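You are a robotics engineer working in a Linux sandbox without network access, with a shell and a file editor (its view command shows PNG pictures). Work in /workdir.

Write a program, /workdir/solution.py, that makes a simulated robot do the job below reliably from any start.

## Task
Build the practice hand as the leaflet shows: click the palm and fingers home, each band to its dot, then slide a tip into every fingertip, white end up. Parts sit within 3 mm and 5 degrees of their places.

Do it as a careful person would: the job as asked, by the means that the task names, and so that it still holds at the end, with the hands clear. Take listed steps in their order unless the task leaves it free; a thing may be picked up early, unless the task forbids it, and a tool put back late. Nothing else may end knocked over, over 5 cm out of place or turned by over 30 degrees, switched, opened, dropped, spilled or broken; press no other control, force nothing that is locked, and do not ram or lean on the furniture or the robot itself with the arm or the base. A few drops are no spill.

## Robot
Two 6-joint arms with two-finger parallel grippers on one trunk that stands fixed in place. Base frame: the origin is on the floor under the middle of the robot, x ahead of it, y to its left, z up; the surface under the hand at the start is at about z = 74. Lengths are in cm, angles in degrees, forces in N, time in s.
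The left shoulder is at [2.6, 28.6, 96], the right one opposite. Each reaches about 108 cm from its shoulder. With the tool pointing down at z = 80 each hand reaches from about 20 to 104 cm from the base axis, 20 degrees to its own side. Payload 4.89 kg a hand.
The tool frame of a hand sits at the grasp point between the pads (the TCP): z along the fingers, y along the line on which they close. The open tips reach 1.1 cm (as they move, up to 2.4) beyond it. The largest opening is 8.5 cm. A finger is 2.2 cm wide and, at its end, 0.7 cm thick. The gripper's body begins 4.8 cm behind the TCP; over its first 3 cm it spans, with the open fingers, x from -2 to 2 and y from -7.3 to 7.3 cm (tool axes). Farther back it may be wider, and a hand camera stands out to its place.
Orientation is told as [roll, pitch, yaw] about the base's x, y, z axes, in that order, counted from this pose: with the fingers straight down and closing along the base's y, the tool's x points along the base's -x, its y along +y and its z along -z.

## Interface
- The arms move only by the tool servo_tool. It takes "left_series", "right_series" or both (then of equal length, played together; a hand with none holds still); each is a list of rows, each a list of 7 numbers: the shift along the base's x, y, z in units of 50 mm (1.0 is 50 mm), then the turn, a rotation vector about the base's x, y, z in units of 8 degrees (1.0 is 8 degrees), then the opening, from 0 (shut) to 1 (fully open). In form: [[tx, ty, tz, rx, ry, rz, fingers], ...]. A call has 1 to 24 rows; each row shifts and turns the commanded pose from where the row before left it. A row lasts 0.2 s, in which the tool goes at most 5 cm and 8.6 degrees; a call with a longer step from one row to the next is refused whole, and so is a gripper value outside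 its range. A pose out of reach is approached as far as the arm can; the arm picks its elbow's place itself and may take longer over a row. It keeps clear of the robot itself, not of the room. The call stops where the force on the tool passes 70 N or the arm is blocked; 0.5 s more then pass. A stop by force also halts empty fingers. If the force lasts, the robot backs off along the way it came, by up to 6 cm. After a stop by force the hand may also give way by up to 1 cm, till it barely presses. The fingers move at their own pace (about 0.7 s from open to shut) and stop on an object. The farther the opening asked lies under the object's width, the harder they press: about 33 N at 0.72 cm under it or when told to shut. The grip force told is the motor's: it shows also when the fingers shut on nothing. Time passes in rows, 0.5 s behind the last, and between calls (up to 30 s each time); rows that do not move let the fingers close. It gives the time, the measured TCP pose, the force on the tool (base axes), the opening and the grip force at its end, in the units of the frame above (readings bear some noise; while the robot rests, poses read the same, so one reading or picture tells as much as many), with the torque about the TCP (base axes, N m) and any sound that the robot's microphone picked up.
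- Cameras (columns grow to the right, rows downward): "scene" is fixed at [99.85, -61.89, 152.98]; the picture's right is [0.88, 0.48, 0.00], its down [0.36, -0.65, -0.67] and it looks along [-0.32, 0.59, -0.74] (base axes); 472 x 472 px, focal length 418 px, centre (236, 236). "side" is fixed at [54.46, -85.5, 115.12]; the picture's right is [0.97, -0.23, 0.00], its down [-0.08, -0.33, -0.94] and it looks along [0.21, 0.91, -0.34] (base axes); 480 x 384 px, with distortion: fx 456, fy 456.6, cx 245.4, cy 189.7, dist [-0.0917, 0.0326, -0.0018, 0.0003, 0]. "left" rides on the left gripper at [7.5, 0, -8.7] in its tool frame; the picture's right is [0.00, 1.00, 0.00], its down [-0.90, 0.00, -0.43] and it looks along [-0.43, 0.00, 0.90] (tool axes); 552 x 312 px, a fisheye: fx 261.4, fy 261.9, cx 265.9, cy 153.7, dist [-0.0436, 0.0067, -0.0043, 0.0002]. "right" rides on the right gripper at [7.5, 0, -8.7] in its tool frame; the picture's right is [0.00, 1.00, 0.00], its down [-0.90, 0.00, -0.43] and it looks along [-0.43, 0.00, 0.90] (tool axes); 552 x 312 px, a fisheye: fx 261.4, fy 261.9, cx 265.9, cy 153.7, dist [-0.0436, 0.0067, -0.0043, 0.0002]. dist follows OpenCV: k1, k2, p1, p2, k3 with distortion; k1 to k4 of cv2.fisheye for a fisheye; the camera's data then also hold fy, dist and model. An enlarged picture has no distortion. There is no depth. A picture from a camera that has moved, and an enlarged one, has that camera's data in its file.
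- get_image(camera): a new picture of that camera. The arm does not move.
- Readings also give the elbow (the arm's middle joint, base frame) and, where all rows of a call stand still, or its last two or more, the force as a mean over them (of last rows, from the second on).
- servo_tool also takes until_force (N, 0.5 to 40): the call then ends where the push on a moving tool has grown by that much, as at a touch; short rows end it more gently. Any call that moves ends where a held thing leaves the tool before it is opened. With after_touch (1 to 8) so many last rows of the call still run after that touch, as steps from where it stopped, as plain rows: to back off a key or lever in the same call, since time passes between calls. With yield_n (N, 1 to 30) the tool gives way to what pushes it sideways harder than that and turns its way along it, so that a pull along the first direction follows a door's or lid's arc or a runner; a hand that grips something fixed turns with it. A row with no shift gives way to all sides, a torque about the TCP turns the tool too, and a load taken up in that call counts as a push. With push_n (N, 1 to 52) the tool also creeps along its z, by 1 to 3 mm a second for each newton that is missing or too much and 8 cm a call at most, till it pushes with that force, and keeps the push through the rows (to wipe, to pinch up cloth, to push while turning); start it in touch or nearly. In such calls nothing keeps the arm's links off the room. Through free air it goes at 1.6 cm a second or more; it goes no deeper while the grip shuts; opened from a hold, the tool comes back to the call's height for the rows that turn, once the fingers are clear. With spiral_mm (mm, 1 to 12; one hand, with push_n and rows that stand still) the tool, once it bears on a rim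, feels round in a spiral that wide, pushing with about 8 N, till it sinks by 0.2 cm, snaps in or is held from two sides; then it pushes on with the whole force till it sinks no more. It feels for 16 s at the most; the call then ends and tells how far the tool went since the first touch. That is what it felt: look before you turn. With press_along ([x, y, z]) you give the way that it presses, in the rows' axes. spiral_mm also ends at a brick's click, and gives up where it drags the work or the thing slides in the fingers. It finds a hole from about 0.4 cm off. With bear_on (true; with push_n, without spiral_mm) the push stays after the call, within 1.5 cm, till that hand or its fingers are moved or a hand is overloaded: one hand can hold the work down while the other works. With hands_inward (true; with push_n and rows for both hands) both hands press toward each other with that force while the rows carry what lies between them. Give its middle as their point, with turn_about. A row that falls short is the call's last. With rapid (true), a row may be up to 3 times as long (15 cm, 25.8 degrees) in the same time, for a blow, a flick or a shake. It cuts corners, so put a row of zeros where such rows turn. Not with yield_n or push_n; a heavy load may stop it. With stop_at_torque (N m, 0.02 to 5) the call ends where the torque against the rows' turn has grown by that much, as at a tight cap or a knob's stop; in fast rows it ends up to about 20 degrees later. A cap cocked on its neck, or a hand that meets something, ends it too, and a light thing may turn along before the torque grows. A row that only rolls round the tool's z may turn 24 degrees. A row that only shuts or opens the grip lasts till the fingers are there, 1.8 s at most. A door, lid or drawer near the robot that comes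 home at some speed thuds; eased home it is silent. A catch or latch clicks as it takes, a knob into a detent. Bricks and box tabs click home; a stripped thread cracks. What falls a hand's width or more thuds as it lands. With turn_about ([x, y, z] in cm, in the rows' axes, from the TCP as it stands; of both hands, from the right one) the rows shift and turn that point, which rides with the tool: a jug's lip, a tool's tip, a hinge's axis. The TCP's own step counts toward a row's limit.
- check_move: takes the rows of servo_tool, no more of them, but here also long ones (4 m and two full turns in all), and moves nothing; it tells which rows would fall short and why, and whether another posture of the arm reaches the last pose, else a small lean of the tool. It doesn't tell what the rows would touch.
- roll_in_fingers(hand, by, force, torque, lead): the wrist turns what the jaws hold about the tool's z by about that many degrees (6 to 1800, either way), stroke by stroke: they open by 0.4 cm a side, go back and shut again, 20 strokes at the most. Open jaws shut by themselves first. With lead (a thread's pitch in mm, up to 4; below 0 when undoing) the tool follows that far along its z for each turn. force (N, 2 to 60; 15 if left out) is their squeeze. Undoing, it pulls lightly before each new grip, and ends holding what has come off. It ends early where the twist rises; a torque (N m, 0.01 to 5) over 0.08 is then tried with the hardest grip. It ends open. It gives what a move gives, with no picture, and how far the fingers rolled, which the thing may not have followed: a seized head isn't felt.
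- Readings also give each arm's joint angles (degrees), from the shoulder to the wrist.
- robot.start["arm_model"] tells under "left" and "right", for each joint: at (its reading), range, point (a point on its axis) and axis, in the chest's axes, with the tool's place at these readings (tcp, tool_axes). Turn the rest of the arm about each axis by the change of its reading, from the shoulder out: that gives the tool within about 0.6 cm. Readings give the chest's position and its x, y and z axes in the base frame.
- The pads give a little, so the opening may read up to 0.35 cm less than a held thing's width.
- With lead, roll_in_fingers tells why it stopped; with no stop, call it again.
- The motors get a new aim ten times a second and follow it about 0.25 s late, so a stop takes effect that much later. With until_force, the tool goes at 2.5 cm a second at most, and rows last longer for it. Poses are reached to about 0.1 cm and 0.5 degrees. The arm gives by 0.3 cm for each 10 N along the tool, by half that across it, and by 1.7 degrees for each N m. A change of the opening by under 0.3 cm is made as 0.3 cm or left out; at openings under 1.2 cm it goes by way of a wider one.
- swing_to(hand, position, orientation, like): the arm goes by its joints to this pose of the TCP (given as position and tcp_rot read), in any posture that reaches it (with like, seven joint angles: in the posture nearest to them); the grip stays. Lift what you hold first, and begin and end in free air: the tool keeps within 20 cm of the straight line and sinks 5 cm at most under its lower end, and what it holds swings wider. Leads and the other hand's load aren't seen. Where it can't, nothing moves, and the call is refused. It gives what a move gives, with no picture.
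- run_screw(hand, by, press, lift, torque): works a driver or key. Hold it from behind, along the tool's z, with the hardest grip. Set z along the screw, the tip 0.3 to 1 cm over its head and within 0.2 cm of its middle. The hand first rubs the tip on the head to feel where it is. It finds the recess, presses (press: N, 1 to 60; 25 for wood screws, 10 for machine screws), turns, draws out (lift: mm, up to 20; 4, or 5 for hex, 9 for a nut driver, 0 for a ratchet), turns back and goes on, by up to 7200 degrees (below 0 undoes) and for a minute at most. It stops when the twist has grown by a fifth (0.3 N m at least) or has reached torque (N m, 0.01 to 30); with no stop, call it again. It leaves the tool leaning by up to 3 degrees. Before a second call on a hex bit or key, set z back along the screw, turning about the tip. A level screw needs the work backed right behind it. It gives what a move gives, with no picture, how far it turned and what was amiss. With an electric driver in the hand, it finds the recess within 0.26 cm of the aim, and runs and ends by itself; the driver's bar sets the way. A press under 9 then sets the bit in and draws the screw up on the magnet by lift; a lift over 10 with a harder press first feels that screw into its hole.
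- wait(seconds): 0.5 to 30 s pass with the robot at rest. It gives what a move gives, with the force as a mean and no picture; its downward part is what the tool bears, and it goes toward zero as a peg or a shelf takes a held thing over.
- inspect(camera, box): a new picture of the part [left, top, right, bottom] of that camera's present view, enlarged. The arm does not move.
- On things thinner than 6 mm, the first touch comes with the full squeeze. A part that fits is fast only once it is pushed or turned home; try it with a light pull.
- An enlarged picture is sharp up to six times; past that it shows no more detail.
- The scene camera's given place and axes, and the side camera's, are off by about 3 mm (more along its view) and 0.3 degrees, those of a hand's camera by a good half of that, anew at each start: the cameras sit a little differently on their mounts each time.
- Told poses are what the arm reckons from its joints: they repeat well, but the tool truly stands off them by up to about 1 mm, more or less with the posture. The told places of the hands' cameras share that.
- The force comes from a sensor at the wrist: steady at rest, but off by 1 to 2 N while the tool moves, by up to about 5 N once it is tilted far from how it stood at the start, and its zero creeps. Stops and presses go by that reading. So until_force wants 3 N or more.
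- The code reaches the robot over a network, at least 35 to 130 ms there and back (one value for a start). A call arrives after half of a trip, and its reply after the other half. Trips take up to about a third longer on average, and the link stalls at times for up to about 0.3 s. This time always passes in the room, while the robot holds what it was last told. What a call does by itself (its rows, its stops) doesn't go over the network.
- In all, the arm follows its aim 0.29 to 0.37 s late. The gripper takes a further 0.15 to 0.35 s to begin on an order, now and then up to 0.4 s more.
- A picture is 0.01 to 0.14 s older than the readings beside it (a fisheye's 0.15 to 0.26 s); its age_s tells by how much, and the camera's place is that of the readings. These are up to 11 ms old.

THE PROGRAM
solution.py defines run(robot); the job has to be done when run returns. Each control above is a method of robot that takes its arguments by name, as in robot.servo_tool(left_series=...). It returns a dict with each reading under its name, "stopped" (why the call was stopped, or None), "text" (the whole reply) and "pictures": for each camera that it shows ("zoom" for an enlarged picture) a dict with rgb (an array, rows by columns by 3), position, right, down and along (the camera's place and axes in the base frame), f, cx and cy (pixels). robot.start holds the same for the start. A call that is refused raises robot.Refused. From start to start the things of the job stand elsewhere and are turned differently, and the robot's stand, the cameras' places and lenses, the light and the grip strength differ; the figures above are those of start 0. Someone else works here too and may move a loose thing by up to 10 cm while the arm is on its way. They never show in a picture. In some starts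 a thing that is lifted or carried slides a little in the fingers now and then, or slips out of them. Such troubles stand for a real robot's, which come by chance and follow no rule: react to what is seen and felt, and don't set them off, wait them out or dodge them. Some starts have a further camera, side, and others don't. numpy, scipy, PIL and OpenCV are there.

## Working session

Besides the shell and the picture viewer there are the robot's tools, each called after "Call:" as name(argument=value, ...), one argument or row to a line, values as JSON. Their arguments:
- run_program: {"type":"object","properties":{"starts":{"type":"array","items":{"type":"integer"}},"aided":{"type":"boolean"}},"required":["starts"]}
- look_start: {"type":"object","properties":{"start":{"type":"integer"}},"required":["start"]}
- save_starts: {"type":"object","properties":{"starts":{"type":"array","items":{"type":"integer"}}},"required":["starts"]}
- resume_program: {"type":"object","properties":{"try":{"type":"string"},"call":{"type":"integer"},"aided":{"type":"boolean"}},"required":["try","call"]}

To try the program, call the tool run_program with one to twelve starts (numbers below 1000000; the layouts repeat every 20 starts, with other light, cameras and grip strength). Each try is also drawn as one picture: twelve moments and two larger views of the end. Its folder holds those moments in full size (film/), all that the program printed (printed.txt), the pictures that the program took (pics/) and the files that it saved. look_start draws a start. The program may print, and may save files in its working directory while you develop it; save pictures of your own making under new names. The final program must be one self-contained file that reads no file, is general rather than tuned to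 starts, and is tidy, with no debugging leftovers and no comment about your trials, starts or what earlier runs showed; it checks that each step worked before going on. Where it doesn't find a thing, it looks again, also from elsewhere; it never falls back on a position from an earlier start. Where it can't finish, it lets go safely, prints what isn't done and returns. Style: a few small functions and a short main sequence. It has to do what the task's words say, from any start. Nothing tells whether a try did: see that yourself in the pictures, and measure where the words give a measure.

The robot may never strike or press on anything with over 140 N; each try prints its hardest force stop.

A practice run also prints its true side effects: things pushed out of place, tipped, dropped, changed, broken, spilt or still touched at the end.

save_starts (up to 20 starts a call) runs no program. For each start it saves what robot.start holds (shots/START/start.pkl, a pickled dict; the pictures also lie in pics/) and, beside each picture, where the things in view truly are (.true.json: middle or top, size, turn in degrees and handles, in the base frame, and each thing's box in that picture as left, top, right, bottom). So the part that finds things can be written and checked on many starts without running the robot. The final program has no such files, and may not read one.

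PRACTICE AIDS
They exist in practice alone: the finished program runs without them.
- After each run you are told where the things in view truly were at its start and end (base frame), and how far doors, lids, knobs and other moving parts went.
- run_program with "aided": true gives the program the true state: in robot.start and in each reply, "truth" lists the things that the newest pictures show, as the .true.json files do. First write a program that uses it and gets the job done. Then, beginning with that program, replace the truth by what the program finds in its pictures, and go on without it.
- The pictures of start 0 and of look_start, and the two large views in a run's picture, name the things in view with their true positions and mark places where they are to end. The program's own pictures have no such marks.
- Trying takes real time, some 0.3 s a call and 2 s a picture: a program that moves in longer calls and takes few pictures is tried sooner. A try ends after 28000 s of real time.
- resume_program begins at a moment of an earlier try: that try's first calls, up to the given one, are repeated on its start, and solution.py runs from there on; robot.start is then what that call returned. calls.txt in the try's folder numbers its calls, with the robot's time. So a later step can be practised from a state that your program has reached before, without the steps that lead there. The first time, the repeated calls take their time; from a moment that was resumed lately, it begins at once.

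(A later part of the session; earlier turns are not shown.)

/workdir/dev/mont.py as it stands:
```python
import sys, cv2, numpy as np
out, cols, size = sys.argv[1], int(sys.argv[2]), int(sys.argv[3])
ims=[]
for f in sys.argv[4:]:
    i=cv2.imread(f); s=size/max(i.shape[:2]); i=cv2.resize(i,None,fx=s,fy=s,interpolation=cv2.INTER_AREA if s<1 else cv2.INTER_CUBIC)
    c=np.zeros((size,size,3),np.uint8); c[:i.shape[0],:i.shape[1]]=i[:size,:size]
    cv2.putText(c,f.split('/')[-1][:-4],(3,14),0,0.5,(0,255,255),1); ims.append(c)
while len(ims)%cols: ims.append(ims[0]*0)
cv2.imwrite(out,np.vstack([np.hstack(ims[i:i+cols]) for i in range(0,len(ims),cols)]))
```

Call:
run_program(
  starts=[13],
  aided=true,
)

```text
start 13: the program ran to its end; ended at 916 s after 518 calls; force stops 0; side effects: hand tip0 is still touched; picture: runs/015_start13/film.png
truly, at the start (base frame, cm): hand stand middle [73.3, -1.0, 77.1], turned -90.0 degrees; gold wrist cuff middle [72.3, 44.0, 75.1], turned 2.0 degrees; long french tip middle [74.9, -21.0, 77.0], turned -102.0 degrees; long french tip middle [73.9, -25.9, 77.0], turned -102.0 degrees; long french tip middle [73.1, -30.8, 77.0], turned -102.0 degrees; long french tip middle [72.1, -35.7, 77.0], turned -102.0 degrees; long french tip middle [70.9, -40.6, 77.0], turned -102.0 degrees; practice palm middle [77.6, 25.4, 79.7], turned -26.0 degrees; practice thumb middle [60.1, 26.1, 75.8], turned -82.0 degrees; index finger middle [63.8, 18.2, 79.4], turned -90.0 degrees; middle finger middle [63.8, 23.2, 79.8], turned -90.0 degrees; ring finger middle [63.8, 38.2, 79.5], turned -90.0 degrees; little finger middle [63.8, 28.2, 78.7], turned -90.0 degrees; left practice hand parts board middle [69.3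, 28.2, 75.3], turned -90.0 degrees; right practice hand parts board middle [73.0, -30.8, 75.1], turned -102.0 degrees
truly, at the end (base frame, cm): hand stand middle [73.3, -1.0, 77.1], turned -90.0 degrees; gold wrist cuff middle [73.3, -1.0, 76.7], turned -90.0 degrees; long french tip middle [73.0, 0.2, 96.9], turned -91.0 degrees; long french tip middle [73.0, -3.1, 94.9], turned -90.0 degrees; long french tip middle [73.0, -4.5, 93.4], turned -90.0 degrees; long french tip middle [73.0, 4.8, 88.5], turned -90.0 degrees; long french tip middle [73.0, 2.3, 94.7], turned -91.0 degrees; practice palm middle [73.3, 0.3, 82.7], turned -90.0 degrees; practice thumb middle [73.3, 4.8, 85.2], turned -90.0 degrees; index finger middle [73.3, 2.3, 90.6], turned -90.0 degrees; middle finger middle [73.3, 0.1, 91.0], turned -92.0 degrees; ring finger middle [73.3, -2.1, 90.7], turned -91.0 degrees; little finger middle [73.3, -4.3, 89.9], turned -90.0 degrees; left practice hand parts board middle [69.2, 28.2, 75.3], turned -90.0 degrees; right practice hand parts board middle [72.7, -30.8, 75.1], turned -101.0 degrees; practice hand leaflet middle [110.5, -3.3, 87.3], turned -109.0 degrees
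ure/settle merit 0.46 moved [-0.05 -0.42 -0.24] [-17.79   1.62  -0.44] [0.24]
    seen (array([-0.1 , -0.8 , -1.06]), array([14.33, -1.12,  0.55])) ['stopped', 'text', 'time', 'left_position', 'left_tcp_rot', 'left_ft_force', 'left_mean force', 'left_moment', 'left_opening', 'left_gripper_force', 'left_joint angles', 'left_elbow', 'right_position', 'right_tcp_rot', 'right_ft_force', 'right_mean force', 'right_moment', 'right_opening', 'right_gripper_force', 'right_joint angles', 'right_elbow', 'chest position', 'chest axes', 'truth', 'pictures']
[123] build_in merit 0.35 moved [-0.03  0.08  0.  ] [ 3.32 -0.25 -2.3 ] []
===== tip 5
[124] pick/examine merit 0.89 moved [-0.31  0.03  0.04] [0.4  3.02 0.33] []
[125] pick/take/sideways merit 0.72 moved [ 0.02 -0.    0.06] [0. 0. 0.] []
  t898 pick/take/creep right 12 {'until_force': 5} went [ 0.04 -0.06 -3.47] at [ 74.71 -21.02  80.36] F [ 0.3 -0.8  0.9] open 1.28 0.0 
  t900 pick/take right 2 {} went [0.01 0.   0.  ] at [ 74.72 -21.02  80.36] F [ 0.5 -1.2  0.8] open 0.2 36.4 
[126] pick/check_hold/sideways merit 0.70 moved [-0.02  0.01 -0.01] [ 0.  0. -0.] [0.2]
[127] build_in/measure/sideways merit 0.87 moved [-0.    0.09 -0.09] [ 0. -0. -0.] [0.2]
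[128] build_in/measure/sideways merit 0.72 moved [ 0.04 -0.06  0.01] [-0.  0. -0.] [0.2]
[129] build_in/measure/settle merit 0.73 moved [-0.05  0.03 -0.04] [-1.81 -1.31  1.36] [0.2]
  t915 build_in/creep right 9 {'until_force': 4} went [ 0.    0.01 -2.4 ] at [ 73.08   0.02 100.3 ] F [ 0.4 -1.   1.1] open 0.2 36.6 
[130] build_in/measure/sideways merit 0.87 moved [-0.03  0.09 -0.07] [-0. -0. -0.] [0.2]
[131] build_in/measure/sideways merit 0.75 moved [ 0.01 -0.03  0.03] [ 0.  0. -0.] [0.2]
[132] build_in/measure/settle merit 0.64 moved [-0.02  0.02 -0.  ] [-0.22 -0.39 -0.14] [0.2]
[133] build_in/measure/settle merit 0.33 moved [ 0.06  2.05 -1.35] [ 6.11  0.76 -1.53] [0.2]
TROUBLE it has slipped
Traceback (most recent call last):
  File "solution.py", line 1244, in run
    try: install(b,n); break
         ~~~~~~~^^^^^
  File "solution.py", line 1197, in install
    return build_in(bench, arm)
  File "solution.py", line 1169, in build_in
    measure(bench, arm, mouth + Z, width)
    ~~~~~~~^^^^^^^^^^^^^^^^^^^^^^^^^^^^^^
  File "solution.py", line 1150, in measure
    settle(arm, views, nearby(bench, name, T))
    ~~~~~~^^^^^^^^^^^^^^^^^^^^^^^^^^^^^^^^^^^^
  File "solution.py", line 1038, in settle
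    raise Trouble("it has slipped")
<run_path>.Trouble: it has slipped
```

```bash
cd /workdir/runs; cat > ../dev/show.sh <<'EOF'
#!/bin/sh
# show.sh run from to
sed -n "/$2/,/$3/p" /workdir/runs/$1/printed.txt | sed -e "s/, 'press_along': \[0, 0, -1\]//; s/array//g; s/'s line, as far along as the tool got//; s/build_in/B/; s/until_force/u/; s/\['stopped'.*//; s/measure/m/; s/sideways\(.*\) \[[-0. ]*\] /sw\1 /" | cut -c1-160
EOF
chmod +x ../dev/show.sh; ../dev/show.sh 015_start13 "= tip 1" "= tip 5" | grep -v "pick/take\|m/sw"
```

```text
===== tip 1
[67] pick/examine merit 0.89 moved [-0.06  0.05  0.05] [ 0.21  0.42 -0.13] []
[69] pick/check_hold/sw merit 0.71 moved [-0.04 -0.02  0.01] [0.2]
[72] B/m/settle merit 0.83 moved [-0.03  0.06  0.04] [-0.05 -0.19  0.78] [0.2]
  t620 B/creep right 9 {'u': 4} went [-0.04 -0.04 -2.53] at [73.01  4.91 93.13] F [-0.5 -0.1  0.3] open 0.2 36.1 
[75] B/m/settle merit 0.73 moved [ 0.04 -0.09 -0.06] [-0.22 -0.28 -0.19] [0.2]
  t624 B right 24 {'u': 3} went [ 0.01  0.09 -0.87] at [73.03  5.01 92.28] F [ 0.1 -0.9  0.9] open 0.2 36.6 stopped in row 12 (right hand): FORCE
    left (([ 0.03, -0.02, -0.87]), ([ 0.02, -0.12,  0.12]))
  t627 B right 8 {'push_n': 3} went [ 0.01 -0.02 -0.47] at [73.04  4.99 91.81] F [ 0.3 -0.2  1.4] open 0.2 36.4 
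    left (([ 0.02,  0.  , -0.4 ]), ([ 0.02, -0.12,  0.22]))
  t629 B right 8 {'push_n': 6} went [ 0.01  0.01 -0.01] at [73.05  5.   91.8 ] F [-0.1 -0.6  6.2] open 0.2 36.4 
    left (([ 0.01, -0.01, -0.39]), ([ 0.02, -0.02,  0.2 ]))
  t631 B right 8 {'push_n': 10} went [ 0.01  0.01 -0.01] at [73.06  5.01 91.79] F [-0.4 -1.2  9.8] open 0.2 36.4 
    left (([ 0.  , -0.02, -0.38]), ([ 0.12, -0.02,  0.2 ]))
[78] B/m/settle merit 0.72 moved [ 0.04 -0.01  0.01] [-0.66 -0.26  0.58] [0.2]
    seen (([-0.02, -0.04, -0.38]), ([ 0.78,  0.24, -0.37])) 
[79] B merit 0.71 moved [ 0.01 -0.    0.34] [-0.28  0.05  0.7 ] []
===== tip 2
[80] pick/examine merit 0.88 moved [-0.   -0.03  0.01] [ 0.06  0.47 -0.62] []
[82] pick/check_hold/sw merit 0.69 moved [-0.03  0.01 -0.  ] [0.2]
[85] B/m/settle merit 0.80 moved [-0.02 -0.05 -0.01] [-0.36  0.62  1.6 ] [0.2]
  t685 B/creep right 9 {'u': 4} went [-0.15  0.   -2.44] at [72.88 -4.69 98.14] F [-0.4 -0.5  0.5] open 0.2 35.8 
[88] B/m/settle merit 0.80 moved [-0.01  0.02 -0.01] [ 0.25 -0.19 -0.27] [0.2]
  t691 B right 25 {'u': 3} went [ 0.17 -0.01 -1.44] at [73.05 -4.7  96.71] F [-0.1 -0.4  1. ] open 0.2 37.0 stopped in row 17 (right hand): FORCE
    left (([-0.01, -0.  , -0.39]), ([ 0.2 , -0.09,  0.04]))
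  t693 B right 8 {'push_n': 3} went [ 0.    0.   -0.01] at [73.05 -4.7  96.7 ] F [ 0.  -0.3  3.7] open 0.2 36.3 
    left (([-0.01, -0.  , -0.38]), ([ 0.2 , -0.09,  0.04]))
  t695 B right 8 {'push_n': 6} went [0. 0. 0.] at [73.05 -4.7  96.7 ] F [-0.8 -0.3  7.5] open 0.2 36.1 
    left (([-0.01, -0.  , -0.38]), ([0.2 , 0.01, 0.04]))
  t697 B right 8 {'push_n': 10} went [0.01 0.   0.  ] at [73.06 -4.7  96.7 ] F [-1.1 -1.  10.6] open 0.2 35.9 
    left (([-0.02, -0.  , -0.38]), ([0.2 , 0.01, 0.04]))
[91] B/m/settle merit 0.88 moved [ 0.01 -0.02  0.01] [-0.24  0.09 -0.08] [0.2]
    seen (([-0.03, -0.  , -0.39]), ([ 0.44, -0.09,  0.12])) 
[92] B merit 0.72 moved [-0.04  0.02  0.42] [0.73 0.27 0.56] []
===== tip 3
[93] pick/examine merit 0.71 moved [-0.03 -0.02 -0.  ] [-0.05  0.52  1.51] []
[95] pick/check_hold/sw merit 0.56 moved [-0.07  0.11  0.02] [0.2]
[98] B/m/settle merit 0.74 moved [-0.06 -0.    0.16] [-0.24 -0.66  2.44] [0.2]
  t748 B/creep right 9 {'u': 4} went [-0.15 -0.13 -2.52] at [72.88  2.53 99.33] F [-0.1 -0.8  0.7] open 0.2 36.2 
[101] B/m/settle merit 0.72 moved [ 0.01 -0.01  0.01] [-0.47 -0.51 -0.95] [0.2]
  t754 B right 26 {'u': 3} went [ 0.29  0.04 -1.42] at [73.17  2.57 97.91] F [ 0.4 -0.7  1.8] open 0.2 36.6 stopped in row 20 (right hand): FORCE
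    left (([-0.05,  0.01, -0.41]), ([ 0.01, -0.51,  0.29]))
  t756 B right 8 {'push_n': 3} went [0. 0. 0.] at [73.17  2.57 97.91] F [ 0.3 -0.3  1.9] open 0.2 36.5 
    left (([-0.05,  0.01, -0.41]), ([ 0.01, -0.51,  0.29]))
  t759 B right 8 {'push_n': 6} went [ 0.    0.   -0.01] at [73.17  2.57 97.9 ] F [-0.4 -0.3  5.2] open 0.2 36.8 
    left (([-0.05,  0.01, -0.4 ]), ([ 0.01, -0.41,  0.29]))
  t761 B right 8 {'push_n': 10} went [0.   0.01 0.  ] at [73.17  2.58 97.9 ] F [-0.3 -1.  10. ] open 0.2 36.2 
    left (([-0.05,  0.  , -0.4 ]), ([ 0.01, -0.31,  0.29]))
[104] B/m/settle merit 0.77 moved [-0.03  0.03 -0.19] [-1.62 -1.21 -0.45] [0.2]
    seen (([ 0.05, -0.12, -0.21]), ([1.63, 0.91, 0.75])) 
[105] B merit 0.62 moved [ 0.01  0.08 -0.1 ] [ 0.05  0.46 -5.09] []
===== tip 4
[106] pick/examine merit 0.68 moved [ 0.01 -0.07 -0.01] [0.58 1.07 0.9 ] []
[108] pick/check_hold/sw merit 0.38 moved [-0.01 -0.01 -0.  ] [0.2]
[109] pick/check_hold/settle merit 0.39 moved [-0.03 -0.04 -0.01] [ 0.22  0.48 -1.18] [0.2]
[110] pick/check_hold/settle merit 0.79 moved [0.4  2.16 1.52] [27.15 -5.16 -1.25] [0.2]
[113] B/m/settle merit 0.05 moved [-0.07  0.04  0.03] [-2.01 -0.36  4.44] [0.2]
[114] B/m/settle merit 0.53 moved [ 0.12 -2.78 -0.94] [-37.04  -0.9   -0.36] [0.2]
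  t830 B/creep right 85 {'u': 4} went [-0.03  0.03 -1.7 ] at [73.   -3.49 99.78] F [ 0.5 -0.4  1.4] open 0.2 36.5 
[117] B/m/settle merit 0.64 moved [-0.09 -0.14  0.16] [ 9.25 -0.55 -0.2 ] [0.2]
[118] B/m/settle merit 0.45 moved [-0.    0.52 -0.2 ] [-29.35   1.47   3.59] [0.2]
  t858 B right 124 {'u': 3} went [-0.09 -1.04 -1.29] at [72.91 -4.52 98.5 ] F [-0.1  0.2  1.6] open 0.2 37.1 stopped in row 14 (right hand): FORCE
    left (([-0.1 , -0.51, -1.03]), ([-0.82,  0.07, -0.38]))
  t860 B right 8 {'push_n': 3} went [ 0.07 -0.03  0.03] at [72.98 -4.55 98.53] F [-1.7  0.1  2.7] open 0.2 36.3 
    left (([-0.17, -0.48, -1.06]), ([-0.94, -0.09, -0.48]))
  t862 B right 8 {'push_n': 6} went [-0.03  0.02 -0.34] at [72.95 -4.53 98.19] F [-2.2 -0.7  4.2] open 0.2 36.4 
    left (([-0.14, -0.5 , -0.72]), ([-0.93, -0.01, -0.53]))
  t864 B right 8 {'push_n': 10} went [ 0.01 -0.07 -0.21] at [72.96 -4.6  97.98] F [-3.2 -1.8 10.2] open 0.24 36.3 
    left (([-0.15, -0.43, -0.51]), ([-1.22,  0.1 , -0.58]))
[121] B/m/settle merit 0.39 moved [-0.01  0.04  0.01] [ 2.25 -0.35 -0.71] [0.24]
[122] B/m/settle merit 0.46 moved [-0.05 -0.42 -0.24] [-17.79   1.62  -0.44] [0.24]
    seen (([-0.1 , -0.8 , -1.06]), ([14.33, -1.12,  0.55])) 
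[123] B merit 0.35 moved [-0.03  0.08  0.  ] [ 3.32 -0.25 -2.3 ] []
===== tip 5
```

```bash
cd /workdir/runs/015_start13; python ../../dev/mont.py /workdir/v/a.jpg 4 400 v107_0.jpg v108_0.jpg v075_0.jpg v075_1.jpg v101_0.jpg v101_1.jpg v132_0.jpg v132_1.jpg
```

```text
(no output)
```

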